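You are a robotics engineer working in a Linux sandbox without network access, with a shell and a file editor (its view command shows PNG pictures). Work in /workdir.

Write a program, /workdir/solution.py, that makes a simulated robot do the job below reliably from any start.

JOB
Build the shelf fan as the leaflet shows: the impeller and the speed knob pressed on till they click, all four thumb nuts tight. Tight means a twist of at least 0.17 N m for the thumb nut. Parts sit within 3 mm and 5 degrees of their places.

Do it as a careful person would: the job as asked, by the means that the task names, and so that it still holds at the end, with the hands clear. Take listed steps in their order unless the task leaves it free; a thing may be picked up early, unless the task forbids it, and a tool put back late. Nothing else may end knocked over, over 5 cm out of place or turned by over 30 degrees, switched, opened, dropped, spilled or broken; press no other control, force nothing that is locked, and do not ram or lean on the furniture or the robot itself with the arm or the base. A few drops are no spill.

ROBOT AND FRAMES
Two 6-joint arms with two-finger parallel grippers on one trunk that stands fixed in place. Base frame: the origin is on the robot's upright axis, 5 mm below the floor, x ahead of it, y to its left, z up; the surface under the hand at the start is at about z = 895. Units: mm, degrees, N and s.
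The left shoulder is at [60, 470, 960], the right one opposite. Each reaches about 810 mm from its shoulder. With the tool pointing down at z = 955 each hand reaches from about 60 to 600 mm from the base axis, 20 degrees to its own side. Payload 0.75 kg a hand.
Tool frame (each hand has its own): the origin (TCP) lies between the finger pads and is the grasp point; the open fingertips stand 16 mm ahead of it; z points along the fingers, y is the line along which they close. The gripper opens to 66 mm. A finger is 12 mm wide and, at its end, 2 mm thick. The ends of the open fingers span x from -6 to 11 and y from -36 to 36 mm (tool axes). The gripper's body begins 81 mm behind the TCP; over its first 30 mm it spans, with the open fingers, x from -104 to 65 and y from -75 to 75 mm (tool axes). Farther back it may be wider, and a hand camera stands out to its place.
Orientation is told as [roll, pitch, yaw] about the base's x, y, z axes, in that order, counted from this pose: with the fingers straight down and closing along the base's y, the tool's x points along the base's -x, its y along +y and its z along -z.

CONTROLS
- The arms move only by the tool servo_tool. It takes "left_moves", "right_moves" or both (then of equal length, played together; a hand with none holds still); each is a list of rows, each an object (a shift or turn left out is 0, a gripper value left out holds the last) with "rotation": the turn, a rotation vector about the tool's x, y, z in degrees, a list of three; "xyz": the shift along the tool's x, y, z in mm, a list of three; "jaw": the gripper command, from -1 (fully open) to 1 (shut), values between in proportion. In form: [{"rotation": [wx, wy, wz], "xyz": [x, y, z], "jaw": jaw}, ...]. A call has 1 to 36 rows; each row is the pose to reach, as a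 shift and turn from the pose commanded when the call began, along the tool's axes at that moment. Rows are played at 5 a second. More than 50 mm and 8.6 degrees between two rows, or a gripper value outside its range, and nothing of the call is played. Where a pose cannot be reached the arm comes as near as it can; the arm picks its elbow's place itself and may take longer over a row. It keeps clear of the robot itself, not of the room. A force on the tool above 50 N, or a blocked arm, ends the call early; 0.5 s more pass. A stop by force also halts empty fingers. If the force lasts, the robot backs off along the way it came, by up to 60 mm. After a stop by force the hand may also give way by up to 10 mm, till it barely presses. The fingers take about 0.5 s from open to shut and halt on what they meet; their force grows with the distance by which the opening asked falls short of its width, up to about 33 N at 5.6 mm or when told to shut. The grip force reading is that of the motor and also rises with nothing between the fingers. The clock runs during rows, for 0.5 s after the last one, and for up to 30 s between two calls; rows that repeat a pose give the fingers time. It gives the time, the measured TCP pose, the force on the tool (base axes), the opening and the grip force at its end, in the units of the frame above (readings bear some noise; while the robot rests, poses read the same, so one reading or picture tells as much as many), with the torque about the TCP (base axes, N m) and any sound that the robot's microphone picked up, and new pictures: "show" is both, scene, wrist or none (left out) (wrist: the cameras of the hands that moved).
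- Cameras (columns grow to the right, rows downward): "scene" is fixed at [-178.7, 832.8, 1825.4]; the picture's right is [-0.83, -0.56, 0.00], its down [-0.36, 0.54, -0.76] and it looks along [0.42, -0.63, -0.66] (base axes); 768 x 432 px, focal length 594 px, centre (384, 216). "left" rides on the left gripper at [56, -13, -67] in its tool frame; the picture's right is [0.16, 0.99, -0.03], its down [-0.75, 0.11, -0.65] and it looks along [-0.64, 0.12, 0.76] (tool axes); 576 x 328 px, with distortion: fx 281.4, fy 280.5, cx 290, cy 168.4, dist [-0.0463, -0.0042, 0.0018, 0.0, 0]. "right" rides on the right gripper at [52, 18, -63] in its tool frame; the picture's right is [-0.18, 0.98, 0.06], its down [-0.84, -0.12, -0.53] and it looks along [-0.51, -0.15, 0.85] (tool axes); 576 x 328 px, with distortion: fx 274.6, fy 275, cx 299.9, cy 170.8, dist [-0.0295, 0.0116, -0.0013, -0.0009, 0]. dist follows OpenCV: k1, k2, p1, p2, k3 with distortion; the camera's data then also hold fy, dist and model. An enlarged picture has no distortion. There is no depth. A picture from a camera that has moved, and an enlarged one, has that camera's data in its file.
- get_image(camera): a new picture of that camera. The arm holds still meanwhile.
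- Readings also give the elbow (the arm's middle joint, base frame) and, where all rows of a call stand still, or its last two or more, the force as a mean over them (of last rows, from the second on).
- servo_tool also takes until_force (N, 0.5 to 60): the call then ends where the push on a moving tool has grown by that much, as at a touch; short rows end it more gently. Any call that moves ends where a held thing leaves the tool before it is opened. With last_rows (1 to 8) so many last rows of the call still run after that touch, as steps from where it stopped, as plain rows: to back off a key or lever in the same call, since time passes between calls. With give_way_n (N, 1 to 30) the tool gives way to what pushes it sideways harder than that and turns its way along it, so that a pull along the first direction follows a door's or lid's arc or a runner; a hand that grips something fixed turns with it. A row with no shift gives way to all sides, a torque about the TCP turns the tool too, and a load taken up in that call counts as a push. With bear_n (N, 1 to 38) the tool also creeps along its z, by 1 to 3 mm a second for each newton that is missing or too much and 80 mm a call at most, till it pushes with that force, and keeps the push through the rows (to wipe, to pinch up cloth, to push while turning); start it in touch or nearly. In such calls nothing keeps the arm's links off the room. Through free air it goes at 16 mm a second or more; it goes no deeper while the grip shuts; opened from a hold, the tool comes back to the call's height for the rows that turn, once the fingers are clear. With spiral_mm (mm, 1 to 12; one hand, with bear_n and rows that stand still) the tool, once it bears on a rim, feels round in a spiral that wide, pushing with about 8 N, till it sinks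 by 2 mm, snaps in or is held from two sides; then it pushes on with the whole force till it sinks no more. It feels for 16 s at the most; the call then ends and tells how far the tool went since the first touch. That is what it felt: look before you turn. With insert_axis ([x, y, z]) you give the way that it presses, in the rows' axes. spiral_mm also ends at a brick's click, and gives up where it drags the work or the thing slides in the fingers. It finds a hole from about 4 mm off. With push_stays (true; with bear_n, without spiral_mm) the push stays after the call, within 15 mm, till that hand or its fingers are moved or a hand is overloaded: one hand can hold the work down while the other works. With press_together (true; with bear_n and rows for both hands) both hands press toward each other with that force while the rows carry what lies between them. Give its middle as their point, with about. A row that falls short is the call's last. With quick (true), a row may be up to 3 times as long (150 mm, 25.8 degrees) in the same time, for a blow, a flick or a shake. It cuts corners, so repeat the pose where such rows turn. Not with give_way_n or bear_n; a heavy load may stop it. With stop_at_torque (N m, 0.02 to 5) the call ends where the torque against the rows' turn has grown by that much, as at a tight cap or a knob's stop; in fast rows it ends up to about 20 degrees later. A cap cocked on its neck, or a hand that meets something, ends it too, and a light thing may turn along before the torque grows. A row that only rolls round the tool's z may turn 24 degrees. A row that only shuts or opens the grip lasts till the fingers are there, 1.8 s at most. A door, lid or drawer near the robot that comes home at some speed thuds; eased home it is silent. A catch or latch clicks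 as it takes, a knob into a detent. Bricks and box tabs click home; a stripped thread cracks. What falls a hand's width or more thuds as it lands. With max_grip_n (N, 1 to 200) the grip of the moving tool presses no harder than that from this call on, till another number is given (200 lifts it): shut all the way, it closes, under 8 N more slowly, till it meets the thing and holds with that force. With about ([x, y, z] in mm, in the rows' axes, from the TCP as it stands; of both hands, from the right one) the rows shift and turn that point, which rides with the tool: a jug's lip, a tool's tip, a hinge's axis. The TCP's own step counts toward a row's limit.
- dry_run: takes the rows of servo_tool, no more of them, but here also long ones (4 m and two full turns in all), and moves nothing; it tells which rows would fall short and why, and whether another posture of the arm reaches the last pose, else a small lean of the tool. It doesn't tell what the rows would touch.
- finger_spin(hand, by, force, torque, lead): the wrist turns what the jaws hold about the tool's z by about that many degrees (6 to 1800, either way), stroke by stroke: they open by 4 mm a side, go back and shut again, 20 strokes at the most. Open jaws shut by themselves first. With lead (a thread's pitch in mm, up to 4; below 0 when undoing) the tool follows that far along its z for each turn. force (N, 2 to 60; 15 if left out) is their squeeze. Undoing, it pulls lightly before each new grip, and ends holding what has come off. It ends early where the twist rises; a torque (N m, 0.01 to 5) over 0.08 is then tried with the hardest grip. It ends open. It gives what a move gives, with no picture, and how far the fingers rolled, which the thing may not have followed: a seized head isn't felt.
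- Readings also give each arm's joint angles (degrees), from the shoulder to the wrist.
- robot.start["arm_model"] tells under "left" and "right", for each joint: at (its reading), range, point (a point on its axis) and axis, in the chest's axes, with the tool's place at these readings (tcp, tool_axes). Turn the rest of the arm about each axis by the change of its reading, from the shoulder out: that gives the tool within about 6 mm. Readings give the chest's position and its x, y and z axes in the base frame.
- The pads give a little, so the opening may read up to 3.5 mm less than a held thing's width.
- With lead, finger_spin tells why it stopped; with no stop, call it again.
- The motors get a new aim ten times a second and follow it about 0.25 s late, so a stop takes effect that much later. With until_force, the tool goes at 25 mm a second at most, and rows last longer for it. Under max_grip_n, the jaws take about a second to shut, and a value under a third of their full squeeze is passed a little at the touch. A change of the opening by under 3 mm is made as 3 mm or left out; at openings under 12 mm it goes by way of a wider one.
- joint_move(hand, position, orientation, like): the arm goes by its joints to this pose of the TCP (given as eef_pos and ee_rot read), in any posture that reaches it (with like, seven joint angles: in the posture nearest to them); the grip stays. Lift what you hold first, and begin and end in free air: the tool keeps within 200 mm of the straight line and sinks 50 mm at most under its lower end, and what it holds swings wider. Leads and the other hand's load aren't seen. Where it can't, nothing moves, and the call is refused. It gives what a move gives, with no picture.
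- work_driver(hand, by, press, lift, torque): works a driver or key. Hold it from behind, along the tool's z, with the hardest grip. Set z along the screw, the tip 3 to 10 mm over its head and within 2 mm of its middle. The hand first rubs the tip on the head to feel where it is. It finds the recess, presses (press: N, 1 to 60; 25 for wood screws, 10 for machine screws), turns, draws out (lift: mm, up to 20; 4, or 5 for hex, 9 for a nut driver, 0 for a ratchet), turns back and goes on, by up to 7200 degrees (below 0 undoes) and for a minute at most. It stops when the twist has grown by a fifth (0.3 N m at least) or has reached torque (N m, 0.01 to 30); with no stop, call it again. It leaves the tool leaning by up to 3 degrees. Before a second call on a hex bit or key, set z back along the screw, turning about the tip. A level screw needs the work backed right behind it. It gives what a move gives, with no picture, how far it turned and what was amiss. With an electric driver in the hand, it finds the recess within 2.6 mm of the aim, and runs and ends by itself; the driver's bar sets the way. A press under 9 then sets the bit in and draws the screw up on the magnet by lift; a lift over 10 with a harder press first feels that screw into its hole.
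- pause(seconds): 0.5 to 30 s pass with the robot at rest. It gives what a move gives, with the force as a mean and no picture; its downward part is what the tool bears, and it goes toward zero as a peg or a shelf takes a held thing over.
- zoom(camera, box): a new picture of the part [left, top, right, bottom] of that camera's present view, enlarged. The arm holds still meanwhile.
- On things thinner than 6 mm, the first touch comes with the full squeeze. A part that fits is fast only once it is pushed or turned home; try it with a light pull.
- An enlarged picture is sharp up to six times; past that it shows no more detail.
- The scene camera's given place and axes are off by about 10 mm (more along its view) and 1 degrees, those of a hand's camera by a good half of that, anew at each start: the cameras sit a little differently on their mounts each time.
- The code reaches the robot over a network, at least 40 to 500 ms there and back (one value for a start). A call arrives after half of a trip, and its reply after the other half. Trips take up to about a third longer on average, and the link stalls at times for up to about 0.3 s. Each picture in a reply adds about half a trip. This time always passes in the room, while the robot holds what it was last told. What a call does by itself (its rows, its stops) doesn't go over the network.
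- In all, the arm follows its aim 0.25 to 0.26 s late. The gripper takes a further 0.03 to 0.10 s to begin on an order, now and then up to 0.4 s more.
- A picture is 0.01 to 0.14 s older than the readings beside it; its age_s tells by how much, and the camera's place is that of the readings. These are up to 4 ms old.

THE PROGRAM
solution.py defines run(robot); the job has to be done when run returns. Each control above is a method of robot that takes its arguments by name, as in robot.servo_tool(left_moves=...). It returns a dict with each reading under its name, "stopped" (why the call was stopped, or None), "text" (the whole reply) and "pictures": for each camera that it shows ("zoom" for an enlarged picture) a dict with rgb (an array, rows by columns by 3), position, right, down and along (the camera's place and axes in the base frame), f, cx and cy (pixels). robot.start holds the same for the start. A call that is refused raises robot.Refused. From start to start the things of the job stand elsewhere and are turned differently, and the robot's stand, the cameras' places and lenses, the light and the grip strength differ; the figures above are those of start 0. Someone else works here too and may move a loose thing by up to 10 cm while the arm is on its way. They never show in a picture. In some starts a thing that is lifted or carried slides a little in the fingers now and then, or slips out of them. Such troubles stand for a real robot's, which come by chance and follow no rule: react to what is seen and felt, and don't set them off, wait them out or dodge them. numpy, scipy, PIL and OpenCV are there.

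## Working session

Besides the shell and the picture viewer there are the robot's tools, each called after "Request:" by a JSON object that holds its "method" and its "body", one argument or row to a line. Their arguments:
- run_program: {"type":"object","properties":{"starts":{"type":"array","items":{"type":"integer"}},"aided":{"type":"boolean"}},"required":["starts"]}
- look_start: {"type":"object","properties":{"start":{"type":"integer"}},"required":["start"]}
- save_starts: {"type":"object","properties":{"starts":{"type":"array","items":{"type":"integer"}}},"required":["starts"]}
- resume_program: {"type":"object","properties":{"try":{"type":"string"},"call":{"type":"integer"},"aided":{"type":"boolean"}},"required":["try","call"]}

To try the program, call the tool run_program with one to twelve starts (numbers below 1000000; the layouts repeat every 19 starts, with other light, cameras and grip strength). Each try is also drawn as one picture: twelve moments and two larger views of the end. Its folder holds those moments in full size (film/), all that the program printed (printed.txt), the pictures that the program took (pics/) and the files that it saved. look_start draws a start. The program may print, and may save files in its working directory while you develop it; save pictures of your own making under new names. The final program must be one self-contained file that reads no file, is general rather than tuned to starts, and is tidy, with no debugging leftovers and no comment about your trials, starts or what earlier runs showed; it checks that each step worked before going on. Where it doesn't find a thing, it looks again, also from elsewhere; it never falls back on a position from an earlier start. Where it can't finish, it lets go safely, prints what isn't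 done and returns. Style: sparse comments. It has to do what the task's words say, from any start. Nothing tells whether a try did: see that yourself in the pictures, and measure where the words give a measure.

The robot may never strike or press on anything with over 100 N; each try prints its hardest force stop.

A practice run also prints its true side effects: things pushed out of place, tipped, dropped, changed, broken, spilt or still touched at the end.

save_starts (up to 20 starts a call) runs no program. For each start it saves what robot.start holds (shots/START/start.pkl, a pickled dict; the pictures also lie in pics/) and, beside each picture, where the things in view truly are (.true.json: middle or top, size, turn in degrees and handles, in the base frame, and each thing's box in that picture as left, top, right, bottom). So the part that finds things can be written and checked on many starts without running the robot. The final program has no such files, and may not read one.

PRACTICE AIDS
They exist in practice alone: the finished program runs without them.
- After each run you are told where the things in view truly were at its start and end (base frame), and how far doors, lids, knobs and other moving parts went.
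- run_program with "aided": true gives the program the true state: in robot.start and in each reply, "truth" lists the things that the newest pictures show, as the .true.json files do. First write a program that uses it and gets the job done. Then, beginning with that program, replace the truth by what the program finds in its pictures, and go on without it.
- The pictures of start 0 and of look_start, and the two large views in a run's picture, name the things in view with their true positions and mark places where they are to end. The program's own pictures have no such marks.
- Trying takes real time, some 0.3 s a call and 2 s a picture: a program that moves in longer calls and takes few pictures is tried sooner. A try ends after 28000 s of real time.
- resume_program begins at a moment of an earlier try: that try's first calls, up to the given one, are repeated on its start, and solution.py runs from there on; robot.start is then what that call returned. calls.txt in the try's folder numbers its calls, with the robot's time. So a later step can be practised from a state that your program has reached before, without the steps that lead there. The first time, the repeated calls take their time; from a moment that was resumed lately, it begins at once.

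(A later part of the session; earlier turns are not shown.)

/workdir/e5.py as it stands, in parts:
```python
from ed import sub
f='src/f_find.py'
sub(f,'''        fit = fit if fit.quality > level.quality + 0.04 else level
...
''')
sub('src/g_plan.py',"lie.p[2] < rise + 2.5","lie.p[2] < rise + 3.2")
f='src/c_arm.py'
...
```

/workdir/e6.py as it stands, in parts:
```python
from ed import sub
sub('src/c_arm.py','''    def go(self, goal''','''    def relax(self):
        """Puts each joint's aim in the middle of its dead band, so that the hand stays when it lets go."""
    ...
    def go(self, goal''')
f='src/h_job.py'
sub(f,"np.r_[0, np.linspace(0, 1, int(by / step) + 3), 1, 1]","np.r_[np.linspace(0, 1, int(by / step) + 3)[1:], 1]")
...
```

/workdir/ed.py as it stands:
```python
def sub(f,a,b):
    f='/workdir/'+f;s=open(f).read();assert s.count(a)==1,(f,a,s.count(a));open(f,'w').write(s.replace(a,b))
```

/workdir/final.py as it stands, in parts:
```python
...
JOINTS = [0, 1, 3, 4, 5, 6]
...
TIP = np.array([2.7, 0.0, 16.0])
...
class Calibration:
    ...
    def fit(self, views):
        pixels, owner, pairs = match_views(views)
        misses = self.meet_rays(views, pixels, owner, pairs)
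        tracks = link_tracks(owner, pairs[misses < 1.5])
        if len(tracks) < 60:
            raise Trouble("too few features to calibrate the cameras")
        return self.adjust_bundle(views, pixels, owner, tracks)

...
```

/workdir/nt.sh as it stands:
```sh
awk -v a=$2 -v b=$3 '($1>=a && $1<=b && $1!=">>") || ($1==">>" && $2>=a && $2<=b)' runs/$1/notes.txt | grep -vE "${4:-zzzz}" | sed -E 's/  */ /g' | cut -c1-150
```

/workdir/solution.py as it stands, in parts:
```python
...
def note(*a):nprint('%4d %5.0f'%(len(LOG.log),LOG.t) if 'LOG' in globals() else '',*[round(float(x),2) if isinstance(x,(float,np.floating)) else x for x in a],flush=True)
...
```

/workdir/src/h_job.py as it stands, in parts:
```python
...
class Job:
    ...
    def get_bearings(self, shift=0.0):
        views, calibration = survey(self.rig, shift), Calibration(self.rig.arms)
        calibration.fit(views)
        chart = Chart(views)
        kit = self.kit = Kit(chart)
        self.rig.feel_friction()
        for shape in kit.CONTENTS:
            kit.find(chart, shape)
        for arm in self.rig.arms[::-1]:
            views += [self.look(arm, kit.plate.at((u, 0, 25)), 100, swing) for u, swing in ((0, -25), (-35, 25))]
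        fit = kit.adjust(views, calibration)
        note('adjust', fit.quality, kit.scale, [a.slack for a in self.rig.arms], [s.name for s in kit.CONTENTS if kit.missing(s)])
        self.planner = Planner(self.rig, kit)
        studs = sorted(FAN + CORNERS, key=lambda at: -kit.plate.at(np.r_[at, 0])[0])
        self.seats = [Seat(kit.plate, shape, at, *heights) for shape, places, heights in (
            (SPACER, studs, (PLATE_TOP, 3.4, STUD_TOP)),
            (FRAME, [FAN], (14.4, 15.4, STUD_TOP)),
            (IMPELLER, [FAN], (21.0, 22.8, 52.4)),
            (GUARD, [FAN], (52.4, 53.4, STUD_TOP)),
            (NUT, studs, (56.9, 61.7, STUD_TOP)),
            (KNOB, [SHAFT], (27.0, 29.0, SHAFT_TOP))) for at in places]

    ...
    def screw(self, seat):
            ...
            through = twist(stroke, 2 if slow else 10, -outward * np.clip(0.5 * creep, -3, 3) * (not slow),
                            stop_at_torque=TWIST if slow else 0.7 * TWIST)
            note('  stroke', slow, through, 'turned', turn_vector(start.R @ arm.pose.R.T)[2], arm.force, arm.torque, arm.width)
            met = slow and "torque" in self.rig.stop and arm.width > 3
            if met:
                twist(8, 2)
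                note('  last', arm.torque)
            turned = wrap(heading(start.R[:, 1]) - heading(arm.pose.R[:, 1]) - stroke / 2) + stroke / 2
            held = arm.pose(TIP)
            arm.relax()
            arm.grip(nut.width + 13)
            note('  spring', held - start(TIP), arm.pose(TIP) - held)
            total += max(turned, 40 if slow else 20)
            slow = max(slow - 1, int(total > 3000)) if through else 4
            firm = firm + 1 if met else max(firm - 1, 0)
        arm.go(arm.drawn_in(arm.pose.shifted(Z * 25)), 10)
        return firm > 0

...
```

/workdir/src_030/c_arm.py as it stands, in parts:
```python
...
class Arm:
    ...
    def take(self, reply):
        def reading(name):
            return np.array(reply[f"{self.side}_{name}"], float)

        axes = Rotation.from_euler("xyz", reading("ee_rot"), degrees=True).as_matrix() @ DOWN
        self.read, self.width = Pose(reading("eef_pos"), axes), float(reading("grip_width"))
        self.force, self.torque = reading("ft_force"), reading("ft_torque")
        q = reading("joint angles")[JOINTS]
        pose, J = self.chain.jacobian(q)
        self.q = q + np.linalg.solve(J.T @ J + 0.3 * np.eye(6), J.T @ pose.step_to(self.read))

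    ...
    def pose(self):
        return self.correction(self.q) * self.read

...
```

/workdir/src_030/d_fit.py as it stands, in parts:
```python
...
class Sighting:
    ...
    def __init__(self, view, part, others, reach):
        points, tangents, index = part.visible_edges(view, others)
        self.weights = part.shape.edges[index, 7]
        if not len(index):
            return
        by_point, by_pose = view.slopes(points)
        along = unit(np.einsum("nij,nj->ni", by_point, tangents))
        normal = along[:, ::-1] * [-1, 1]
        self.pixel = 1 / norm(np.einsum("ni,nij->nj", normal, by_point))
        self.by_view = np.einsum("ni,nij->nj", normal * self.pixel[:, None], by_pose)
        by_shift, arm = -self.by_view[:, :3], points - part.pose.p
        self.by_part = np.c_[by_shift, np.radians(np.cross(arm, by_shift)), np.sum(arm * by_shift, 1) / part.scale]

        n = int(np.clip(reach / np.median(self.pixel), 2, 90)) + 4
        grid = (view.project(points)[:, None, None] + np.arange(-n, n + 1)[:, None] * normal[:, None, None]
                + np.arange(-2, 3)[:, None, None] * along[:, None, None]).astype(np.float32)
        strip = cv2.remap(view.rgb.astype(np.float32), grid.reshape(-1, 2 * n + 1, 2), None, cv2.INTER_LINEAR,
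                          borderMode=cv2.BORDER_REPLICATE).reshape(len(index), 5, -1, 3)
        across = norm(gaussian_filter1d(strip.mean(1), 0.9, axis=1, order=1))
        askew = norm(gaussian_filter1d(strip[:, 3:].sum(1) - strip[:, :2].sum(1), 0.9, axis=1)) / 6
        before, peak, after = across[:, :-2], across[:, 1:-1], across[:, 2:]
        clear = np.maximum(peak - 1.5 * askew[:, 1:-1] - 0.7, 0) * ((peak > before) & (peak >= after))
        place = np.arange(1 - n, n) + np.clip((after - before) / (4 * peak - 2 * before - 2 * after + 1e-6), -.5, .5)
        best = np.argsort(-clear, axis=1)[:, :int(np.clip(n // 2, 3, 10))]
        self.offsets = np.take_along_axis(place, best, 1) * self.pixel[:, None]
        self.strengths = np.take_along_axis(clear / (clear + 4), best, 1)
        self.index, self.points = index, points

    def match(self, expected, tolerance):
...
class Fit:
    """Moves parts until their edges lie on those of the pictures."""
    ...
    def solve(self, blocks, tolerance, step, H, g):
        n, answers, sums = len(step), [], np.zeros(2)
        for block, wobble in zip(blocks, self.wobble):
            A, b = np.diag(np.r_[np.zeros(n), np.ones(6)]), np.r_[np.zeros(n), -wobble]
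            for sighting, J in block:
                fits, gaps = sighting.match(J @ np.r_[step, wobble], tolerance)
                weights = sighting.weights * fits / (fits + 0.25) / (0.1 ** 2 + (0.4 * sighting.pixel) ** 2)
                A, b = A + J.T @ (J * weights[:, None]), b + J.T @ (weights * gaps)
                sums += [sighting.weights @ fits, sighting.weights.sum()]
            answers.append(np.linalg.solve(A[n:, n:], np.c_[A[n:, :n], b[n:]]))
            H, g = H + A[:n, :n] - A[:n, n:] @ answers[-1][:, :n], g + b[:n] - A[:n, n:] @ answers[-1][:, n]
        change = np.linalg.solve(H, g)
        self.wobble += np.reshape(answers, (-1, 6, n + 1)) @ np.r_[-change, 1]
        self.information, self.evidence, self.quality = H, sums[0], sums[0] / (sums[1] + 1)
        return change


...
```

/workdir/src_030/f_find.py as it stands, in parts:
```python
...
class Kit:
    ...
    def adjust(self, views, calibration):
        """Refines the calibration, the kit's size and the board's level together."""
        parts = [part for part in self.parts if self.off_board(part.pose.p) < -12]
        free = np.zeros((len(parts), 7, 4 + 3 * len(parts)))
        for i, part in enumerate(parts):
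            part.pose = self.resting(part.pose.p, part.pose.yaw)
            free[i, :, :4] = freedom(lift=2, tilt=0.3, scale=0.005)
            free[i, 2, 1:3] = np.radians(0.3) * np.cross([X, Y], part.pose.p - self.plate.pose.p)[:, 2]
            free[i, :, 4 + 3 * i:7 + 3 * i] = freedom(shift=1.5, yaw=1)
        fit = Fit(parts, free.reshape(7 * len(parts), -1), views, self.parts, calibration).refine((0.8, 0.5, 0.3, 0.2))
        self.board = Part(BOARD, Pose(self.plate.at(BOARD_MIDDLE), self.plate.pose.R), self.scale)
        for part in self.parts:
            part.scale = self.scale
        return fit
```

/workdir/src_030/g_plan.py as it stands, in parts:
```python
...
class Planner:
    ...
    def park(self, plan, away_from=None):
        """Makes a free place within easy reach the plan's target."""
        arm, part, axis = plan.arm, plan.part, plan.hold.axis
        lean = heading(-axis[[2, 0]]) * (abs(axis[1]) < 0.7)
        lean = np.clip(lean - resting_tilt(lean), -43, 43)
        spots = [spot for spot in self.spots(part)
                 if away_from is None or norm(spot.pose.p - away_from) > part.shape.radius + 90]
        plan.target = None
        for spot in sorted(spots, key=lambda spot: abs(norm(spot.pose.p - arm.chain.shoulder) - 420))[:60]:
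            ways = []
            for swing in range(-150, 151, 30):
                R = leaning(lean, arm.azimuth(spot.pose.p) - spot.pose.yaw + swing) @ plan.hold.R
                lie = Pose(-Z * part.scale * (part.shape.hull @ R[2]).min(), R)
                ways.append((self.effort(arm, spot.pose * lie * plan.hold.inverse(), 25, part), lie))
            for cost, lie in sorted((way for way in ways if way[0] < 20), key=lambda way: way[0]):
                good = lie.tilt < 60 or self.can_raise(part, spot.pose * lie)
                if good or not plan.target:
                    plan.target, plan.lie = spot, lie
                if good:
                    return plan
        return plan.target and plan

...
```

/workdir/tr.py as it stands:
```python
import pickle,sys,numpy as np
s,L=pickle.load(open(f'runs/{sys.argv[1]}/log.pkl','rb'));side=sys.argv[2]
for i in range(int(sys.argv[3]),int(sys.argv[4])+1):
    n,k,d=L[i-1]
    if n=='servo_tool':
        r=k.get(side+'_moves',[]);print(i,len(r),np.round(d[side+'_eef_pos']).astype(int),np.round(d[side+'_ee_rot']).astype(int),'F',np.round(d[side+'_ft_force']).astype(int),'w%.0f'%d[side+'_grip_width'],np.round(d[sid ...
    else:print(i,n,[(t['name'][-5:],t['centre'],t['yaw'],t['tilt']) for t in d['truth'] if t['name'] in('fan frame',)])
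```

```bash
cd /workdir && grep -n "\.points\|\.information\|\.index" src/*.py | cut -c1-140; python - <<'E'
from ed import sub
sub('src/c_arm.py','''        self.force, self.torque = reading("ft_force"), reading("ft_torque")
        q = reading("joint angles")[JOINTS]
''','''        self.force, q = reading("ft_force"), reading("joint angles")[JOINTS]
        self.torque = reading("ft_torque")  #DEV
''')
sub('src/d_fit.py',"        self.index, self.points = index, points\n","")
sub('src/d_fit.py',"self.information, self.evidence, self.quality = H, sums[0], sums[0] / (sums[1] + 1)","self.evidence, self.quality = sums[0], sums[0] / (sums[1] + 1)")
h='src/h_job.py'
sub(h,"        fit = kit.adjust(views, calibration)\n        note('adjust', fit.quality,","        kit.adjust(views, calibration)\n        note('adjust', 0,")
sub('src/f_find.py',"        fit = Fit(parts, free.reshape(7 * len(parts), -1)","        Fit(parts, free.reshape(7 * len(parts), -1)")
sub('src/f_find.py',"            part.scale = self.scale\n        return fit\n","            part.scale = self.scale\n")
sub(h,"            held = arm.pose(TIP)\n","            held = arm.pose(TIP)  #DEV\n")
sub('src/g_plan.py',"            for cost, lie in sorted((way","            for _, lie in sorted((way")
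E
python mkfinal.py; awk 'length>120{print FILENAME": "$0}' final.py; bash mk.sh; echo "LIMIT=4600" >> solution.py; python -c "import ast;ast.parse(open('/workdir/solution.py').read())"; python -c "
print([(s,s%19) for s in range(127,152)])"
```

```text
src/a_core.py:124:        self.points = chest(np.array(model["point"])[JOINTS])
src/a_core.py:129:        self.shoulder = self.points[1]
src/a_core.py:135:        for point, axis, Q in zip(self.points, self.axes, turns):
src/c_arm.py:74:            swing = wrap(self.azimuth(goal.p - WRIST * goal.axis) - self.azimuth(chain.points[4]))
src/d_fit.py:131:        self.index, self.points = index, points
src/d_fit.py:221:        self.information, self.evidence, self.quality = H, sums[0], sums[0] / (sums[1] + 1)
unused globals set()
unused attrs set()
UNDEFINED in fill {'error'}
UNDEFINED in build {'trouble'}
UNDEFINED in run {'trouble'}
1983 lines; longest 124 ; over 120: 8
final.py:               & (np.abs(x - TIP[0]) < np.interp(back, [0, 60], [4.7, 28]) - 0.25 * np.maximum(y - 0.11 * back, 0) + margin))
final.py:         step = min(steps, key=lambda s: norm(J @ s - wanted) ** 2 + JERK @ (s != 0) + REVERSAL_JERK @ (s * self.lead < 0))
final.py:         guesses = [g for rise in np.arange(-BOARD_THICKNESS, highest + 1, 4) for g in self.candidates(chart, shape, rise)]
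final.py:             tilts = [0 * Z] + [toward(a) * tilt for tilt in ((40, 85) if small else (14, 30)) for a in range(0, 360, 45)]
final.py:                 plans.append(Plan(arm, part, cost + 0.3 * abs(lean) + 0.01 * lean ** 2, tool.inverse(), part.width + spare))
final.py:             inward, ahead = 0.6 * (self.kit.plate.at((-15, 0, 40)) - seat.pose.p), toward(arm.azimuth(seat.pose.p) + swing)
final.py:             track = arm.track([arm.pose.turned(-by * s * seat.pose.axis, nut.pose.p).shifted(shift * s) for s in shares])
final.py:             return self.rig.play({arm: [aims[0] - track[0] + arm.q]}) and self.rig.play({arm: aims}, quick=True, **options)
[(127, 13), (128, 14), (129, 15), (130, 16), (131, 17), (132, 18), (133, 0), (134, 1), (135, 2), (136, 3), (137, 4), (138, 5), (139, 6), (140, 7), (141, 8), (142, 9), (143, 10), (144, 11), (145, 12), (146, 13), (147, 14), (148, 15), (149, 16), (150, 17), (151, 18)]
```

Request:
{"method": "run_program", "body": {
  "starts": [127,128,129,130,131,132,137,138,139,140,141,145],
  "aided": true
}}

```text
start 127: the program ran to its end; ended at 969 s after 478 calls; force stops 0; side effects: fn nut3 is still touched; picture: runs/031_start127/film.png
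truly, at the start (base frame, mm): fan frame middle [566.0, 60.0, 924.0], turned -178.0 degrees; finger guard middle [603.0, -293.0, 914.0], turned 178.0 degrees; spacer middle [496.0, 181.0, 912.0], turned 60.0 degrees; spacer middle [401.0, 239.0, 904.0], turned -112.0 degrees; spacer middle [551.0, 170.0, 912.0], turned -2.0 degrees; spacer middle [502.0, 288.0, 904.0], turned -113.0 degrees; fan impeller middle [433.0, 37.0, 920.0], turned 53.0 degrees; thumb nut middle [418.0, -267.0, 913.0], turned -13.0 degrees; thumb nut middle [439.0, -422.0, 913.0], turned -166.0 degrees; thumb nut middle [473.0, -328.0, 913.0], turned -97.0 degrees; thumb nut middle [578.0, -453.0, 913.0], turned -14.0 degrees; speed knob middle [455.0, -244.0, 914.0], turned -50.0 degrees; seed cloth middle [408.0, 569.0, 907.0], its own corners [[252.0, 666.0, 896.0], [276.0, 460.0, 901.0], [566.0, 488.0, 899.0], [543.0, 666.0, 903.0]], 59% lying open; shelf fan kit board middle [512.0, -126.0, 905.0], turned -83.0 degrees; wall plate middle [544.0, -122.0, 937.0], turned -83.0 degrees; misting bottle middle [593.0, 451.0, 1013.0], turned 177.0 degrees
truly, at the end (base frame, mm): fan frame middle [542.0, -90.0, 938.0], turned -173.0 degrees; finger guard middle [542.0, -90.0, 964.0], turned -173.0 degrees; spacer middle [498.0, -144.0, 915.0], turned 5.0 degrees; spacer middle [597.0, -133.0, 915.0], turned -132.0 degrees; spacer middle [585.0, -35.0, 915.0], turned -58.0 degrees; spacer middle [487.0, -46.0, 915.0], turned -165.0 degrees; fan impeller middle [542.0, -90.0, 940.0], turned 30.0 degrees; thumb nut middle [419.0, -267.0, 913.0], turned -13.0 degrees; thumb nut middle [439.0, -422.0, 913.0], turned -166.0 degrees; thumb nut middle [473.0, -328.0, 913.0], turned -97.0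 degrees; thumb nut middle [597.0, -133.0, 971.0], turned -98.0 degrees; speed knob middle [455.0, -244.0, 914.0], turned -50.0 degrees; wall plate middle [545.0, -122.0, 937.0], turned -83.0 degrees; shelf fan kit board middle [512.0, -126.0, 905.0], turned -83.0 degrees; fan leaflet middle [786.0, -63.0, 1031.0], turned -85.0 degrees; seed cloth middle [408.0, 569.0, 907.0], its own corners [[252.0, 666.0, 896.0], [276.0, 460.0, 901.0], [566.0, 488.0, 899.0], [543.0, 666.0, 903.0]], 59% lying open
truly, parts that move: misting bottle trigger turns from 0 (shut) to 20 (open) degrees: -0 at the start, -0 to -0 on the way, -0 at the end
Trying again: the frame is not where it was.
Trying again: the right arm can't reach [ 590. -134.  991.].
Trying again: the right arm can't reach [ 594. -130.  991.].
Trying again: the right arm can't reach [ 594. -130.  991.].
Trying again: the right arm can't reach [ 594. -130.  991.].
Trying again: the right arm can't reach [ 594. -130.  991.].
Trying again: the right arm can't reach [ 594. -130.  991.].
Trying again: the right arm can't reach [ 594. -130.  991.].
Trying again: the right arm can't reach [ 594. -130.  991.].
Trying again: the right arm can't reach [ 594. -130.  991.].
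Trying again: the right arm can't reach [ 594. -130.  991.].
Trying again: the right arm can't reach [ 594. -130.  991.].
Trying again: the right arm can't reach [ 594. -130.  991.].
Stopped: the thumb nut could not be fitted.
Stopped: the right arm can't reach [ 594. -130.  991.].
Not fitted: thumb nut, thumb nut, thumb nut, thumb nut, speed knob.

start 128: the program ran to its end; ended at 3271 s after 2115 calls; force stops 0; side effects: none; picture: runs/031_start128/film.png
truly, at the start (base frame, mm): fan frame middle [620.0, 239.0, 923.0], turned 42.0 degrees; finger guard middle [596.0, -166.0, 914.0], turned 59.0 degrees; spacer middle [416.0, 289.0, 911.0], turned -17.0 degrees; spacer middle [404.0, 401.0, 904.0], turned -42.0 degrees; spacer middle [578.0, 346.0, 911.0], turned -88.0 degrees; spacer middle [461.0, 440.0, 904.0], turned -122.0 degrees; fan impeller middle [472.0, 205.0, 920.0], turned -81.0 degrees; thumb nut middle [431.0, -154.0, 913.0], turned 20.0 degrees; thumb nut middle [498.0, -151.0, 913.0], turned -49.0 degrees; thumb nut middle [443.0, -238.0, 913.0], turned -36.0 degrees; thumb nut middle [566.0, -294.0, 913.0], turned -142.0 degrees; speed knob middle [642.0, -291.0, 914.0], turned 120.0 degrees; shelf fan kit board middle [537.0, 25.0, 904.0], turned -86.0 degrees; wall plate middle [570.0, 27.0, 937.0], turned -86.0 degrees
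truly, at the end (base frame, mm): fan frame middle [557.0, 63.0, 937.0], turned 5.0 degrees; finger guard middle [556.0, 63.0, 963.0], turned 95.0 degrees; spacer middle [513.0, 10.0, 914.0], turned -58.0 degrees; spacer middle [504.0, 108.0, 914.0], turned -63.0 degrees; spacer middle [610.0, 18.0, 914.0], turned -155.0 degrees; spacer middle [602.0, 116.0, 914.0], turned -178.0 degrees; fan impeller middle [557.0, 63.0, 939.0], turned -91.0 degrees; thumb nut middle [611.0, 18.0, 966.0], turned 166.0 degrees; thumb nut middle [513.0, 9.0, 966.0], turned 86.0 degrees; thumb nut middle [602.0, 116.0, 966.0], turned 117.0 degrees; thumb nut middle [504.0, 107.0, 966.0], turned 35.0 degrees; speed knob middle [566.0, -38.0, 939.0], turned 149.0 degrees; seed cloth middle [470.0, 725.0, 906.0], its own corners [[319.0, 830.0, 896.0], [333.0, 622.0, 900.0], [623.0, 635.0, 899.0], [610.0, 814.0, 903.0]], 59% lying open; misting bottle middle [648.0, 597.0, 1013.0], turned 174.0 degrees
truly, parts that move: misting bottle trigger turns from 0 (shut) to 20 (open) degrees: -0 at the start, -0 to -0 on the way, -0 at the end
Trying again: the right arm was stopped on its way.
The fan is built.

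start 129: the program ran to its end; ended at 2767 s after 1678 calls; force stops 0; side effects: none; picture: runs/031_start129/film.png
truly, at the start (base frame, mm): fan frame middle [577.0, 117.0, 908.0], turned 172.0 degrees; finger guard middle [537.0, -258.0, 898.0], turned -8.0 degrees; spacer middle [597.0, 233.0, 896.0], turned 51.0 degrees; spacer middle [543.0, 324.0, 888.0], turned -44.0 degrees; spacer middle [540.0, 217.0, 896.0], turned -99.0 degrees; spacer middle [389.0, 285.0, 896.0], turned 45.0 degrees; fan impeller middle [433.0, 129.0, 904.0], turned -163.0 degrees; thumb nut middle [391.0, -216.0, 897.0], turned 167.0 degrees; thumb nut middle [375.0, -266.0, 897.0], turned -164.0 degrees; thumb nut middle [356.0, -206.0, 892.0], turned -18.0 degrees; thumb nut middle [580.0, -423.0, 897.0], turned 104.0 degrees; speed knob middle [515.0, -397.0, 898.0], turned 120.0 degrees; shelf fan kit board middle [506.0, -60.0, 888.0], turned -92.0 degrees; wall plate middle [540.0, -61.0, 922.0], turned -92.0 degrees
truly, at the end (base frame, mm): fan frame middle [533.0, -27.0, 923.0], turned 178.0 degrees; finger guard middle [533.0, -27.0, 949.0], turned -2.0 degrees; spacer middle [586.0, 21.0, 898.0], turned 64.0 degrees; spacer middle [481.0, -77.0, 898.0], turned -62.0 degrees; spacer middle [484.0, 24.0, 898.0], turned -115.0 degrees; spacer middle [583.0, -79.0, 898.0], turned 16.0 degrees; fan impeller middle [533.0, -27.0, 925.0], turned 165.0 degrees; thumb nut middle [484.0, 25.0, 952.0], turned 106.0 degrees; thumb nut middle [482.0, -77.0, 952.0], turned 173.0 degrees; thumb nut middle [586.0, 22.0, 952.0], turned 160.0 degrees; thumb nut middle [583.0, -80.0, 952.0], turned 81.0 degrees; speed knob middle [531.0, -132.0, 924.0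], turned 147.0 degrees; seed cloth middle [511.0, 643.0, 890.0], its own corners [[372.0, 763.0, 879.0], [364.0, 555.0, 884.0], [654.0, 538.0, 883.0], [659.0, 717.0, 886.0]], 59% lying open; misting bottle middle [675.0, 497.0, 996.0], turned 168.0 degrees; wall plate middle [533.0, -61.0, 922.0], turned -92.0 degrees
truly, parts that move: misting bottle trigger turns from 0 (shut) to 20 (open) degrees: -0 at the start, -0 to -0 on the way, -0 at the end
The fan is built.

start 130: the program ran to its end; ended at 3153 s after 1754 calls; force stops 0; side effects: none; picture: runs/031_start130/film.png
truly, at the start (base frame, mm): fan frame middle [574.0, 69.0, 913.0], turned -27.0 degrees; finger guard middle [515.0, -325.0, 903.0], turned 167.0 degrees; spacer middle [333.0, 113.0, 893.0], turned 19.0 degrees; spacer middle [400.0, 274.0, 893.0], turned 51.0 degrees; spacer middle [372.0, 170.0, 900.0], turned -135.0 degrees; spacer middle [561.0, 287.0, 893.0], turned 101.0 degrees; fan impeller middle [423.0, 61.0, 909.0], turned -111.0 degrees; thumb nut middle [365.0, -334.0, 902.0], turned 136.0 degrees; thumb nut middle [352.0, -252.0, 902.0], turned -115.0 degrees; thumb nut middle [342.0, -352.0, 902.0], turned -98.0 degrees; thumb nut middle [542.0, -478.0, 902.0], turned -31.0 degrees; speed knob middle [348.0, -442.0, 903.0], turned 115.0 degrees; shelf fan kit board middle [474.0, -130.0, 893.0], turned -92.0 degrees; wall plate middle [509.0, -131.0, 927.0], turned -92.0 degrees
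truly, at the end (base frame, mm): fan frame middle [463.0, -90.0, 931.0], turned 12.0 degrees; finger guard middle [463.0, -91.0, 958.0], turned -168.0 degrees; spacer middle [502.0, -28.0, 909.0], turned 46.0 degrees; spacer middle [424.0, -151.0, 906.0], turned 18.0 degrees; spacer middle [524.0, -129.0, 906.0], turned -168.0 degrees; spacer middle [402.0, -50.0, 909.0], turned 70.0 degrees; fan impeller middle [463.0, -90.0, 933.0], turned -115.0 degrees; thumb nut middle [425.0, -152.0, 960.0], turned 128.0 degrees; thumb nut middle [402.0, -52.0, 963.0], turned -111.0 degrees; thumb nut middle [525.0, -130.0, 960.0], turned -92.0 degrees; thumb nut middle [502.0, -30.0, 963.0], turned -31.0 degrees; speed knob middle [486.0, -193.0, 930.0], turned 104.0 degrees; seed cloth middle [475.0, 573.0, 895.0], its own corners [[335.0, 692.0, 884.0], [329.0, 484.0, 889.0], [619.0, 469.0, 888.0], [623.0, 648.0, 891.0]], 59% lying open; wall plate middle [471.0, -123.0, 930.0], turned -77.0 degrees; shelf fan kit board middle [459.0, -140.0, 893.0], turned -91.0 degrees; misting bottle middle [640.0, 428.0, 1001.0], turned 168.0 degrees
truly, parts that move: misting bottle trigger turns from 0 (shut) to 20 (open) degrees: -0 at the start, -0 to -0 on the way, -0 at the end
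Trying again: the thumb nut is not where it was.
Trying again: the thumb nut is not where it was.
Trying again: the thumb nut is not where it was.
Trying again: the thumb nut is not where it was.
Trying again: the thumb nut is not where it was.
Trying again: the thumb nut is not where it was.
Trying again: the speed knob is not where it was.
The fan is built.

start 131: the program ran to its end; ended at 3572 s after 1978 calls; force stops 0; side effects: none; picture: runs/031_start131/film.png
truly, at the start (base frame, mm): fan frame middle [550.0, 144.0, 918.0], turned 103.0 degrees; finger guard middle [520.0, -234.0, 909.0], turned -180.0 degrees; spacer middle [534.0, 224.0, 906.0], turned 153.0 degrees; spacer middle [546.0, 345.0, 898.0], turned 15.0 degrees; spacer middle [388.0, 248.0, 906.0], turned -130.0 degrees; spacer middle [533.0, 284.0, 906.0], turned -149.0 degrees; fan impeller middle [412.0, 165.0, 914.0], turned -37.0 degrees; thumb nut middle [428.0, -278.0, 907.0], turned -52.0 degrees; thumb nut middle [532.0, -361.0, 907.0], turned 64.0 degrees; thumb nut middle [337.0, -227.0, 907.0], turned -126.0 degrees; thumb nut middle [377.0, -421.0, 900.0], turned -132.0 degrees; speed knob middle [407.0, -211.0, 909.0], turned 1.0 degrees; shelf fan kit board middle [476.0, -39.0, 899.0], turned -95.0 degrees; wall plate middle [508.0, -42.0, 932.0], turned -95.0 degrees
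truly, at the end (base frame, mm): fan frame middle [509.0, -9.0, 932.0], turned 85.0 degrees; finger guard middle [510.0, -9.0, 958.0], turned 175.0 degrees; spacer middle [563.0, 36.0, 909.0], turned 162.0 degrees; spacer middle [456.0, -54.0, 909.0], turned -149.0 degrees; spacer middle [555.0, -63.0, 909.0], turned 161.0 degrees; fan impeller middle [509.0, -9.0, 934.0], turned -72.0 degrees; thumb nut middle [555.0, -62.0, 961.0], turned -140.0 degrees; thumb nut middle [562.0, 36.0, 961.0], turned 17.0 degrees; thumb nut middle [464.0, 44.0, 961.0], turned 129.0 degrees; thumb nut middle [456.0, -55.0, 961.0], turned 161.0 degrees; speed knob middle [501.0, -111.0, 934.0], turned 15.0 degrees; seed cloth middle [515.0, 663.0, 901.0], its own corners [[382.0, 789.0, 890.0], [364.0, 582.0, 895.0], [653.0, 551.0, 894.0], [667.0, 730.0, 897.0]], 59% lying open; misting bottle middle [672.0, 510.0, 1007.0], turned 165.0 degrees; wall plate middle [507.0, -42.0, 932.0], turned -94.0 degrees
truly, parts that move: misting bottle trigger turns from 0 (shut) to 20 (open) degrees: -0 at the start, -0 to -0 on the way, -0 at the end
Trying again: the thumb nut is not where it was.
Trying again: the thumb nut is not where it was.
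Trying again: the right arm was stopped on its way.
The fan is built.

start 132: the program ran to its end; ended at 3159 s after 1795 calls; force stops 0; side effects: none; picture: runs/031_start132/film.png
truly, at the start (base frame, mm): fan frame middle [594.0, 157.0, 921.0], turned 98.0 degrees; finger guard middle [555.0, -229.0, 911.0], turned 107.0 degrees; spacer middle [413.0, 290.0, 909.0], turned -162.0 degrees; spacer middle [473.0, 287.0, 909.0], turned -108.0 degrees; spacer middle [665.0, 383.0, 901.0], turned 114.0 degrees; fan impeller middle [452.0, 153.0, 917.0], turned -26.0 degrees; thumb nut middle [372.0, -177.0, 910.0], turned 161.0 degrees; thumb nut middle [454.0, -155.0, 910.0], turned 17.0 degrees; thumb nut middle [456.0, -244.0, 910.0], turned -134.0 degrees; thumb nut middle [521.0, -376.0, 910.0], turned 134.0 degrees; speed knob middle [639.0, -307.0, 904.0], turned -155.0 degrees; seed cloth middle [541.0, 676.0, 904.0], its own corners [[406.0, 801.0, 893.0], [391.0, 593.0, 898.0], [680.0, 566.0, 897.0], [691.0, 745.0, 900.0]], 59% lying open; shelf fan kit board middle [510.0, -27.0, 902.0], turned -94.0 degrees; wall plate middle [543.0, -29.0, 934.0], turned -94.0 degrees
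truly, at the end (base frame, mm): fan frame middle [541.0, 4.0, 935.0], turned 176.0 degrees; finger guard middle [540.0, 4.0, 961.0], turned 86.0 degrees; spacer middle [586.0, -49.0, 912.0], turned 151.0 degrees; spacer middle [495.0, 56.0, 912.0], turned -126.0 degrees; spacer middle [488.0, -42.0, 912.0], turned 27.0 degrees; spacer middle [593.0, 49.0, 912.0], turned 66.0 degrees; fan impeller middle [541.0, 4.0, 937.0], turned 0.0 degrees; thumb nut middle [593.0, 49.0, 963.0], turned 130.0 degrees; thumb nut middle [495.0, 56.0, 963.0], turned -1.0 degrees; thumb nut middle [488.0, -42.0, 963.0], turned -169.0 degrees; thumb nut middle [586.0, -49.0, 963.0], turned 167.0 degrees; speed knob middle [534.0, -97.0, 937.0], turned -128.0 degrees; seed cloth middle [541.0, 676.0, 904.0], its own corners [[406.0, 801.0, 893.0], [391.0, 593.0, 898.0], [680.0, 566.0, 897.0], [691.0, 745.0, 900.0]], 59% lying open
truly, parts that move: misting bottle trigger turns from 0 (shut) to 20 (open) degrees: -0 at the start, -0 to -0 on the way, -0 at the end
Trying again: the spacer is not where it was.
The fan is built.

start 137: the program ran to its end; ended at 2533 s after 1306 calls; force stops 0; side effects: none; picture: runs/031_start137/film.png
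truly, at the start (base frame, mm): fan frame middle [470.0, 205.0, 908.0], turned 90.0 degrees; finger guard middle [425.0, -203.0, 898.0], turned 162.0 degrees; spacer middle [433.0, 330.0, 895.0], turned -135.0 degrees; spacer middle [299.0, 410.0, 888.0], turned -89.0 degrees; spacer middle [259.0, 320.0, 888.0], turned 173.0 degrees; spacer middle [456.0, 364.0, 895.0], turned 144.0 degrees; fan impeller middle [339.0, 190.0, 904.0], turned 92.0 degrees; thumb nut middle [257.0, -350.0, 889.0], turned -30.0 degrees; thumb nut middle [516.0, -148.0, 897.0], turned -72.0 degrees; thumb nut middle [303.0, -219.0, 897.0], turned 48.0 degrees; thumb nut middle [295.0, -256.0, 897.0], turned -98.0 degrees; speed knob middle [485.0, -309.0, 898.0], turned 14.0 degrees; shelf fan kit board middle [399.0, 24.0, 888.0], turned -91.0 degrees; wall plate middle [432.0, 24.0, 921.0], turned -91.0 degrees; misting bottle middle [555.0, 586.0, 997.0], turned 169.0 degrees; fan leaflet middle [708.0, 34.0, 1015.0], turned -75.0 degrees
truly, at the end (base frame, mm): fan frame middle [431.0, 57.0, 922.0], turned 89.0 degrees; finger guard middle [431.0, 57.0, 947.0], turned 179.0 degrees; spacer middle [382.0, 106.0, 898.0], turned -166.0 degrees; spacer middle [481.0, 105.0, 898.0], turned -119.0 degrees; spacer middle [381.0, 8.0, 898.0], turned 144.0 degrees; spacer middle [479.0, 7.0, 898.0], turned 113.0 degrees; fan impeller middle [431.0, 57.0, 924.0], turned 93.0 degrees; thumb nut middle [480.0, 7.0, 950.0], turned 163.0 degrees; thumb nut middle [481.0, 105.0, 950.0], turned 151.0 degrees; thumb nut middle [382.0, 8.0, 950.0], turned -155.0 degrees; thumb nut middle [383.0, 106.0, 950.0], turned 128.0 degrees; speed knob middle [430.0, -44.0, 923.0], turned 41.0 degrees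; misting bottle middle [555.0, 586.0, 997.0], turned 169.0 degrees; germination kit board middle [449.0, -367.0, 721.0], turned 89.0 degrees; shelf fan kit board middle [399.0, 25.0, 888.0], turned -91.0 degrees
The fan is built.

start 138: the program ran to its end; ended at 2873 s after 1838 calls; force stops 0; side effects: none; picture: runs/031_start138/film.png
truly, at the start (base frame, mm): fan frame middle [603.0, 164.0, 917.0], turned 75.0 degrees; finger guard middle [526.0, -245.0, 907.0], turned 89.0 degrees; spacer middle [590.0, 261.0, 904.0], turned 19.0 degrees; spacer middle [530.0, 359.0, 897.0], turned -14.0 degrees; spacer middle [403.0, 278.0, 899.0], turned -92.0 degrees; spacer middle [618.0, 316.0, 904.0], turned -100.0 degrees; fan impeller middle [475.0, 184.0, 913.0], turned 123.0 degrees; thumb nut middle [408.0, -208.0, 906.0], turned -71.0 degrees; thumb nut middle [382.0, -130.0, 906.0], turned 126.0 degrees; thumb nut middle [385.0, -239.0, 906.0], turned 169.0 degrees; thumb nut middle [569.0, -390.0, 906.0], turned 93.0 degrees; speed knob middle [480.0, -350.0, 907.0], turned 172.0 degrees; shelf fan kit board middle [522.0, -27.0, 897.0], turned -96.0 degrees; wall plate middle [556.0, -30.0, 931.0], turned -96.0 degrees
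truly, at the end (base frame, mm): fan frame middle [556.0, 3.0, 931.0], turned 84.0 degrees; finger guard middle [555.0, 2.0, 958.0], turned 174.0 degrees; spacer middle [612.0, 48.0, 907.0], turned 30.0 degrees; spacer middle [501.0, -43.0, 907.0], turned -21.0 degrees; spacer middle [601.0, -53.0, 907.0], turned -105.0 degrees; spacer middle [511.0, 58.0, 907.0], turned -94.0 degrees; fan impeller middle [556.0, 3.0, 933.0], turned 88.0 degrees; thumb nut middle [511.0, 58.0, 961.0], turned -144.0 degrees; thumb nut middle [612.0, 48.0, 961.0], turned 73.0 degrees; thumb nut middle [501.0, -43.0, 961.0], turned 78.0 degrees; thumb nut middle [602.0, -53.0, 961.0], turned -6.0 degrees; speed knob middle [546.0, -101.0, 933.0], turned -162.0 degrees
truly, parts that move: misting bottle trigger turns from 0 (shut) to 20 (open) degrees: -0 at the start, -0 to -0 on the way, -0 at the end
Looking again from elsewhere: the wall plate was not found.
The fan is built.

start 139: the program ran to its end; ended at 3359 s after 1727 calls; force stops 0; side effects: none; picture: runs/031_start139/film.png
truly, at the start (base frame, mm): fan frame middle [511.0, 282.0, 921.0], turned 77.0 degrees; finger guard middle [542.0, -179.0, 911.0], turned 96.0 degrees; spacer middle [456.0, 390.0, 908.0], turned 109.0 degrees; spacer middle [554.0, 370.0, 908.0], turned 126.0 degrees; spacer middle [497.0, 396.0, 908.0], turned -107.0 degrees; spacer middle [305.0, 427.0, 908.0], turned -103.0 degrees; fan impeller middle [371.0, 279.0, 917.0], turned 52.0 degrees; thumb nut middle [359.0, -47.0, 910.0], turned 128.0 degrees; thumb nut middle [328.0, -108.0, 910.0], turned -57.0 degrees; thumb nut middle [321.0, -221.0, 910.0], turned 34.0 degrees; thumb nut middle [381.0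, -251.0, 910.0], turned 105.0 degrees; speed knob middle [541.0, -271.0, 911.0], turned 157.0 degrees; shelf fan kit board middle [446.0, 75.0, 901.0], turned -88.0 degrees; misting bottle trigger middle [605.0, 639.0, 1079.0], turned to -0.0 degrees (shut 0.0, open 20.0); wall plate middle [480.0, 76.0, 935.0], turned -88.0 degrees; misting bottle middle [575.0, 643.0, 1009.0], turned 172.0 degrees
truly, at the end (base frame, mm): fan frame middle [487.0, 101.0, 936.0], turned 92.0 degrees; finger guard middle [486.0, 101.0, 963.0], turned 92.0 degrees; spacer middle [436.0, 48.0, 911.0], turned 62.0 degrees; spacer middle [540.0, 51.0, 911.0], turned -132.0 degrees; fan impeller middle [487.0, 101.0, 938.0], turned 39.0 degrees; thumb nut middle [539.0, 51.0, 966.0], turned 130.0 degrees; thumb nut middle [536.0, 154.0, 966.0], turned -14.0 degrees; thumb nut middle [433.0, 152.0, 966.0], turned 37.0 degrees; thumb nut middle [436.0, 48.0, 966.0], turned 119.0 degrees; speed knob middle [489.0, -5.0, 937.0], turned -170.0 degrees; misting bottle middle [575.0, 643.0, 1009.0], turned 172.0 degrees; misting bottle trigger middle [605.0, 639.0, 1079.0], turned to -0.0 degrees (shut 0.0, open 20.0); shelf fan kit board middle [452.0, 66.0, 901.0], turned -88.0 degrees; seed cloth middle [401.0, 777.0, 903.0], its own corners [[254.0, 886.0, 892.0], [261.0, 679.0, 897.0], [551.0, 682.0, 895.0], [543.0, 861.0, 899.0]], 59% lying open
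truly, parts that move: misting bottle trigger turns from 0 (shut) to 20 (open) degrees: -0 at the start, -0 to -0 on the way, -0 at the end
Trying again: the guard sits badly in the fingers.
Trying again: the thumb nut is not where it was.
Trying again: the right arm was stopped on its way.
The fan is built.

start 140: the program ran to its end; ended at 2291 s after 1339 calls; force stops 0; side effects: none; picture: runs/031_start140/film.png
truly, at the start (base frame, mm): fan frame middle [538.0, 15.0, 916.0], turned 6.0 degrees; finger guard middle [537.0, -383.0, 906.0], turned 8.0 degrees; spacer middle [545.0, 137.0, 903.0], turned 15.0 degrees; spacer middle [467.0, 243.0, 895.0], turned -132.0 degrees; spacer middle [553.0, 108.0, 903.0], turned 179.0 degrees; spacer middle [533.0, 186.0, 903.0], turned -50.0 degrees; fan impeller middle [404.0, 25.0, 912.0], turned -44.0 degrees; thumb nut middle [353.0, -307.0, 905.0], turned 123.0 degrees; thumb nut middle [326.0, -338.0, 905.0], turned -178.0 degrees; thumb nut middle [355.0, -481.0, 905.0], turned -159.0 degrees; thumb nut middle [450.0, -499.0, 905.0], turned 20.0 degrees; speed knob middle [448.0, -383.0, 906.0], turned -53.0 degrees; shelf fan kit board middle [474.0, -169.0, 896.0], turned -96.0 degrees; wall plate middle [509.0, -173.0, 930.0], turned -96.0 degrees
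truly, at the end (base frame, mm): fan frame middle [496.0, -149.0, 931.0], turned -6.0 degrees; finger guard middle [496.0, -149.0, 959.0], turned -6.0 degrees; spacer middle [438.0, -195.0, 906.0], turned -35.0 degrees; spacer middle [553.0, -103.0, 906.0], turned 176.0 degrees; spacer middle [449.0, -91.0, 906.0], turned -156.0 degrees; spacer middle [542.0, -206.0, 906.0], turned -115.0 degrees; fan impeller middle [496.0, -149.0, 933.0], turned -65.0 degrees; thumb nut middle [438.0, -196.0, 962.0], turned 65.0 degrees; thumb nut middle [553.0, -102.0, 962.0], turned 118.0 degrees; thumb nut middle [449.0, -91.0, 962.0], turned -168.0 degrees; thumb nut middle [542.0, -207.0, 962.0], turned -3.0 degrees; speed knob middle [484.0, -256.0, 933.0], turned -43.0 degrees; wall plate middle [492.0, -184.0, 930.0], turned -96.0 degrees; seed cloth middle [528.0, 532.0, 897.0], its own corners [[398.0, 661.0, 887.0], [375.0, 454.0, 891.0], [664.0, 417.0, 890.0], [681.0, 595.0, 894.0]], 59% lying open; shelf fan kit board middle [457.0, -180.0, 896.0], turned -96.0 degrees; misting bottle middle [682.0, 375.0, 1004.0], turned 164.0 degrees
truly, parts that move: misting bottle trigger turns from 0 (shut) to 20 (open) degrees: -0 at the start, -0 to -0 on the way, -0 at the end
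The fan is built.

start 141: the program ran to its end; ended at 3005 s after 1680 calls; force stops 0; side effects: none; picture: runs/031_start141/film.png
truly, at the start (base frame, mm): fan frame middle [508.0, 127.0, 905.0], turned -179.0 degrees; finger guard middle [568.0, -244.0, 896.0], turned -85.0 degrees; spacer middle [593.0, 195.0, 886.0], turned 97.0 degrees; spacer middle [315.0, 308.0, 886.0], turned -109.0 degrees; spacer middle [324.0, 184.0, 893.0], turned 92.0 degrees; spacer middle [380.0, 294.0, 886.0], turned -160.0 degrees; fan impeller middle [389.0, 97.0, 902.0], turned 34.0 degrees; thumb nut middle [378.0, -279.0, 895.0], turned -21.0 degrees; thumb nut middle [446.0, -269.0, 895.0], turned -176.0 degrees; thumb nut middle [517.0, -381.0, 895.0], turned 141.0 degrees; thumb nut middle [602.0, -371.0, 895.0], turned -44.0 degrees; speed knob middle [398.0, -323.0, 896.0], turned -57.0 degrees; shelf fan kit board middle [475.0, -80.0, 886.0], turned -84.0 degrees; wall plate middle [507.0, -76.0, 919.0], turned -84.0 degrees
truly, at the end (base frame, mm): fan frame middle [492.0, -42.0, 919.0], turned -173.0 degrees; finger guard middle [493.0, -42.0, 945.0], turned -83.0 degrees; spacer middle [438.0, 0.0, 896.0], turned 90.0 degrees; spacer middle [450.0, -97.0, 896.0], turned -147.0 degrees; spacer middle [546.0, -85.0, 896.0], turned 27.0 degrees; spacer middle [535.0, 12.0, 896.0], turned -137.0 degrees; fan impeller middle [493.0, -42.0, 921.0], turned 30.0 degrees; thumb nut middle [438.0, 0.0, 947.0], turned 164.0 degrees; thumb nut middle [449.0, -97.0, 947.0], turned 31.0 degrees; thumb nut middle [534.0, 11.0, 947.0], turned 9.0 degrees; thumb nut middle [546.0, -85.0, 947.0], turned 161.0 degrees; speed knob middle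 [504.0, -142.0, 921.0], turned -35.0 degrees; seed cloth middle [379.0, 617.0, 889.0], its own corners [[225.0, 715.0, 878.0], [247.0, 509.0, 883.0], [536.0, 533.0, 881.0], [515.0, 711.0, 885.0]], 59% lying open; misting bottle middle [563.0, 496.0, 995.0], turned 176.0 degrees; misting bottle trigger middle [593.0, 494.0, 1065.0], turned to -0.0 degrees (shut 0.0, open 20.0); wall plate middle [496.0, -75.0, 919.0], turned -83.0 degrees
truly, parts that move: misting bottle trigger turns from 0 (shut) to 20 (open) degrees: -0 at the start, -0 to -0 on the way, -0 at the end
Trying again: the right arm was stopped on its way.
Trying again: the thumb nut is not where it was.
The fan is built.

start 145: the program ran to its end; ended at 2310 s after 1418 calls; force stops 0; side effects: none; picture: runs/031_start145/film.png
truly, at the start (base frame, mm): fan frame middle [478.0, 219.0, 919.0], turned 106.0 degrees; finger guard middle [521.0, -185.0, 910.0], turned -149.0 degrees; spacer middle [443.0, 303.0, 907.0], turned 89.0 degrees; spacer middle [276.0, 422.0, 900.0], turned -144.0 degrees; spacer middle [340.0, 337.0, 907.0], turned -135.0 degrees; spacer middle [286.0, 377.0, 907.0], turned 129.0 degrees; fan impeller middle [344.0, 236.0, 916.0], turned 1.0 degrees; thumb nut middle [338.0, -141.0, 909.0], turned 2.0 degrees; thumb nut middle [311.0, -312.0, 909.0], turned -16.0 degrees; thumb nut middle [398.0, -153.0, 909.0], turned 0.0 degrees; thumb nut middle [543.0, -320.0, 902.0], turned -94.0 degrees; speed knob middle [304.0, -172.0, 910.0], turned -63.0 degrees; misting bottle trigger middle [575.0, 602.0, 1078.0], turned to -0.0 degrees (shut 0.0, open 20.0); misting bottle middle [545.0, 606.0, 1009.0], turned 172.0 degrees; seed cloth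 middle [371.0, 739.0, 902.0], its own corners [[224.0, 848.0, 892.0], [231.0, 641.0, 896.0], [522.0, 645.0, 895.0], [513.0, 824.0, 899.0]], 59% lying open
truly, at the end (base frame, mm): fan frame middle [449.0, 71.0, 933.0], turned 92.0 degrees; finger guard middle [449.0, 71.0, 959.0], turned -88.0 degrees; spacer middle [399.0, 119.0, 910.0], turned 92.0 degrees; spacer middle [496.0, 122.0, 910.0], turned -172.0 degrees; spacer middle [402.0, 21.0, 910.0], turned -166.0 degrees; spacer middle [499.0, 25.0, 910.0], turned 102.0 degrees; fan impeller middle [449.0, 71.0, 935.0], turned -13.0 degrees; thumb nut middle [499.0, 24.0, 962.0], turned 77.0 degrees; thumb nut middle [401.0, 21.0, 962.0], turned 88.0 degrees; speed knob middle [452.0, -29.0, 935.0], turned -59.0 degrees; misting bottle middle [545.0, 606.0, 1009.0], turned 172.0 degrees; shelf fan kit board middle [417.0, 38.0, 900.0], turned -88.0 degrees
truly, parts that move: misting bottle trigger turns from 0 (shut) to 20 (open) degrees: -0 at the start, -0 to -0 on the way, -0 at the end
The fan is built.
```

```bash
cd /workdir; bash nt.sh 031_start127 380 470 "settle|  by" | tail -32; python tr.py 031_start127 right 455 468 | cut -c1-140
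```

```text
 418 855 refit guard q 0.61 ev 78.85 [535.05 -88.48 957.87] tilt 0.01 wob 0.05
 418 855 seated? True [ 0.52 -0.04 1.44] 0.01
 418 855 === seat 7 call 418
 419 863 arrive right [-1.14 1.25 0.16] 0.26 [ 0.18 0.23 -0.41 -0.85 0.09 -0.03]
 421 867 arrive right [ 1.45 -0.41 0.09] 0.74 [ 0.24 -0.1 0.18 -0.5 0.22 0.11]
 422 867 inspect thumb nut q 0.59 ev 25.24 [ 574.13 -450.1 907.27] tilt 0.17 wob 1.46
 422 867 PLAN thumb nut right lean 30.0 cost 22.38 Seat [ 589.83 -131.04 960.8 ] 4.51
 423 872 arrive right [-0.35 0.57 -0.47] 0.35 [ 0.01 -0.05 0.04 -0.34 -0.16 -0.09]
 424 872 refit thumb nut q 0.6 ev 12.42 [ 573.91 -450.24 907.6 ] tilt 0.17 wob 0.55
 429 880 at pick [ 1.08 -0.54 -1.9 -0.21 -0.04 -0.15] [-0.2 -0.3 0.9]
 432 889 arrive right [-0.76 -0.21 1.05] 1.12 [-0.14 0.05 0.17 0.41 -0.4 -0.12]
 433 889 hold thumb nut q 0.64 ev 9.7 [ 588.72 -132.32 987.69] tilt 0.78 wob 0.13
 433 889 moved in hand [-0.27 -0.89 -0.07 -0.32 -0.12 -0. ] 22.1 0.64 0.62
 436 895 lower 4.9 [-1.03 -1.47 9.62] [-2.6 -2.3 0.6] 0.0
 437 896 lower 2.12 [0.34 0.69 7.2 ] [ 0.4 -0.9 0.5] 0.0
 438 897 lower 0.0 [-0.1 0.52 6.8 ] [0.2 0.2 2. ] 2.29
 439 899 lower 0.0 [-0.38 0.71 6.7 ] [1.9 0.9 9. ] 4.49
 440 904 WIGGLE 2.19 -0.19
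 440 904 lower 0.0 [-0.22 -0.39 4.32] [ 6.2 4.2 -1.1] 0.0
 443 910 arrive right [-1.13 -0.36 1.32] 0.83 [-0.14 0.79 -1.19 0.26 0.73 -0.23]
 444 910 group wall plate q 0.53 ev 136.94 [ 539.12 -120.46 907.22] tilt 0.2 wob 2.06
 444 910 plate by [ 0.02 -0.05 0. 0. 0. 0.11] 0.53
 445 910 refit thumb nut q 0.7 ev 14.46 [ 589.35 -130.79 965.45] tilt 0.36 wob 0.08
 445 910 seated? True [-0.14 -0.17 4.61] 0.36
 445 910 screw right 37 110.0
 446 917 arrive right [ 2.43 -0.19 -3.05] 1.21 [ 0.03 -1.5 2.44 0.38 -1.21 -0.84]
 447 917 refit thumb nut q 0.64 ev 13.95 [ 589.87 -130.88 965.48] tilt 0.35 wob 0.06
 457 933 at [2.07 0.41 0. ] rise 4.65 creep 0.39 [ 0.52 -0.1 0.04] 21.0
 460 939 stroke 0 True turned 109.65 [-8. -6.2 2. ] [0.09 0. 0.06] 22.1
 462 941 spring [ 0.17 -3.03 -0.95] [1.2 1.25 0.79]
 463 945 arrive right [ 5.12 -2.19 -4.05] 1.28 [ 0.32 -2.9 4.99 0.23 -2.02 -1.9 ]
 464 945 refit thumb nut q 0.62 ev 13.81 [ 591.04 -130.49 965.63] tilt 0.34 wob 0.12
455 3 [ 596 -133  984] [ -3 -34  90] F [-4 -2 -2] w36 [55 23]
456 4 [ 594 -134  978] [ -2 -34  90] F [8 4 2] w36 [55 24]
457 3 [ 595 -134  980] [ -2 -34  90] F [9 4 2] w36 [54 24]
458 1 [ 594 -134  981] [ -2 -34  90] F [5 2 0] w22 [54 24]
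459 1 [ 594 -133  981] [ -2 -33  90] F [-6 -2  0] w22 [56 21]
460 14 [ 587 -124  993] [ -1 -40 -18] F [-8 -6  2] w22 [49 34]
461 1 [ 587 -124  993] [ -2 -40 -18] F [-3 -4 -4] w22 [50 33]
462 1 [ 588 -122  994] [ -1 -40 -18] F [ 0  0 -2] w36 [50 33]
463 16 [ 598 -137  992] [ -3 -34  89] F [4 2 2] w36 [55 21]
464 zoom [('frame', [540.0, -91.0, 938.0], -174.0, 0)]
465 4 [ 593 -136  981] [ -1 -34  90] F [-1  0 -2] w36 [55 22]
466 6 [ 594 -134 1008] [ -4 -35  92] F [0 1 0] w36 [57 14]
467 6 [ 596 -133  999] [ -3 -36  90] F [-4  0  0] w36 [56 18]
468 4 [ 591 -135 1000] [ -2 -34  90] F [-2  0 -1] w36 [56 17]
```

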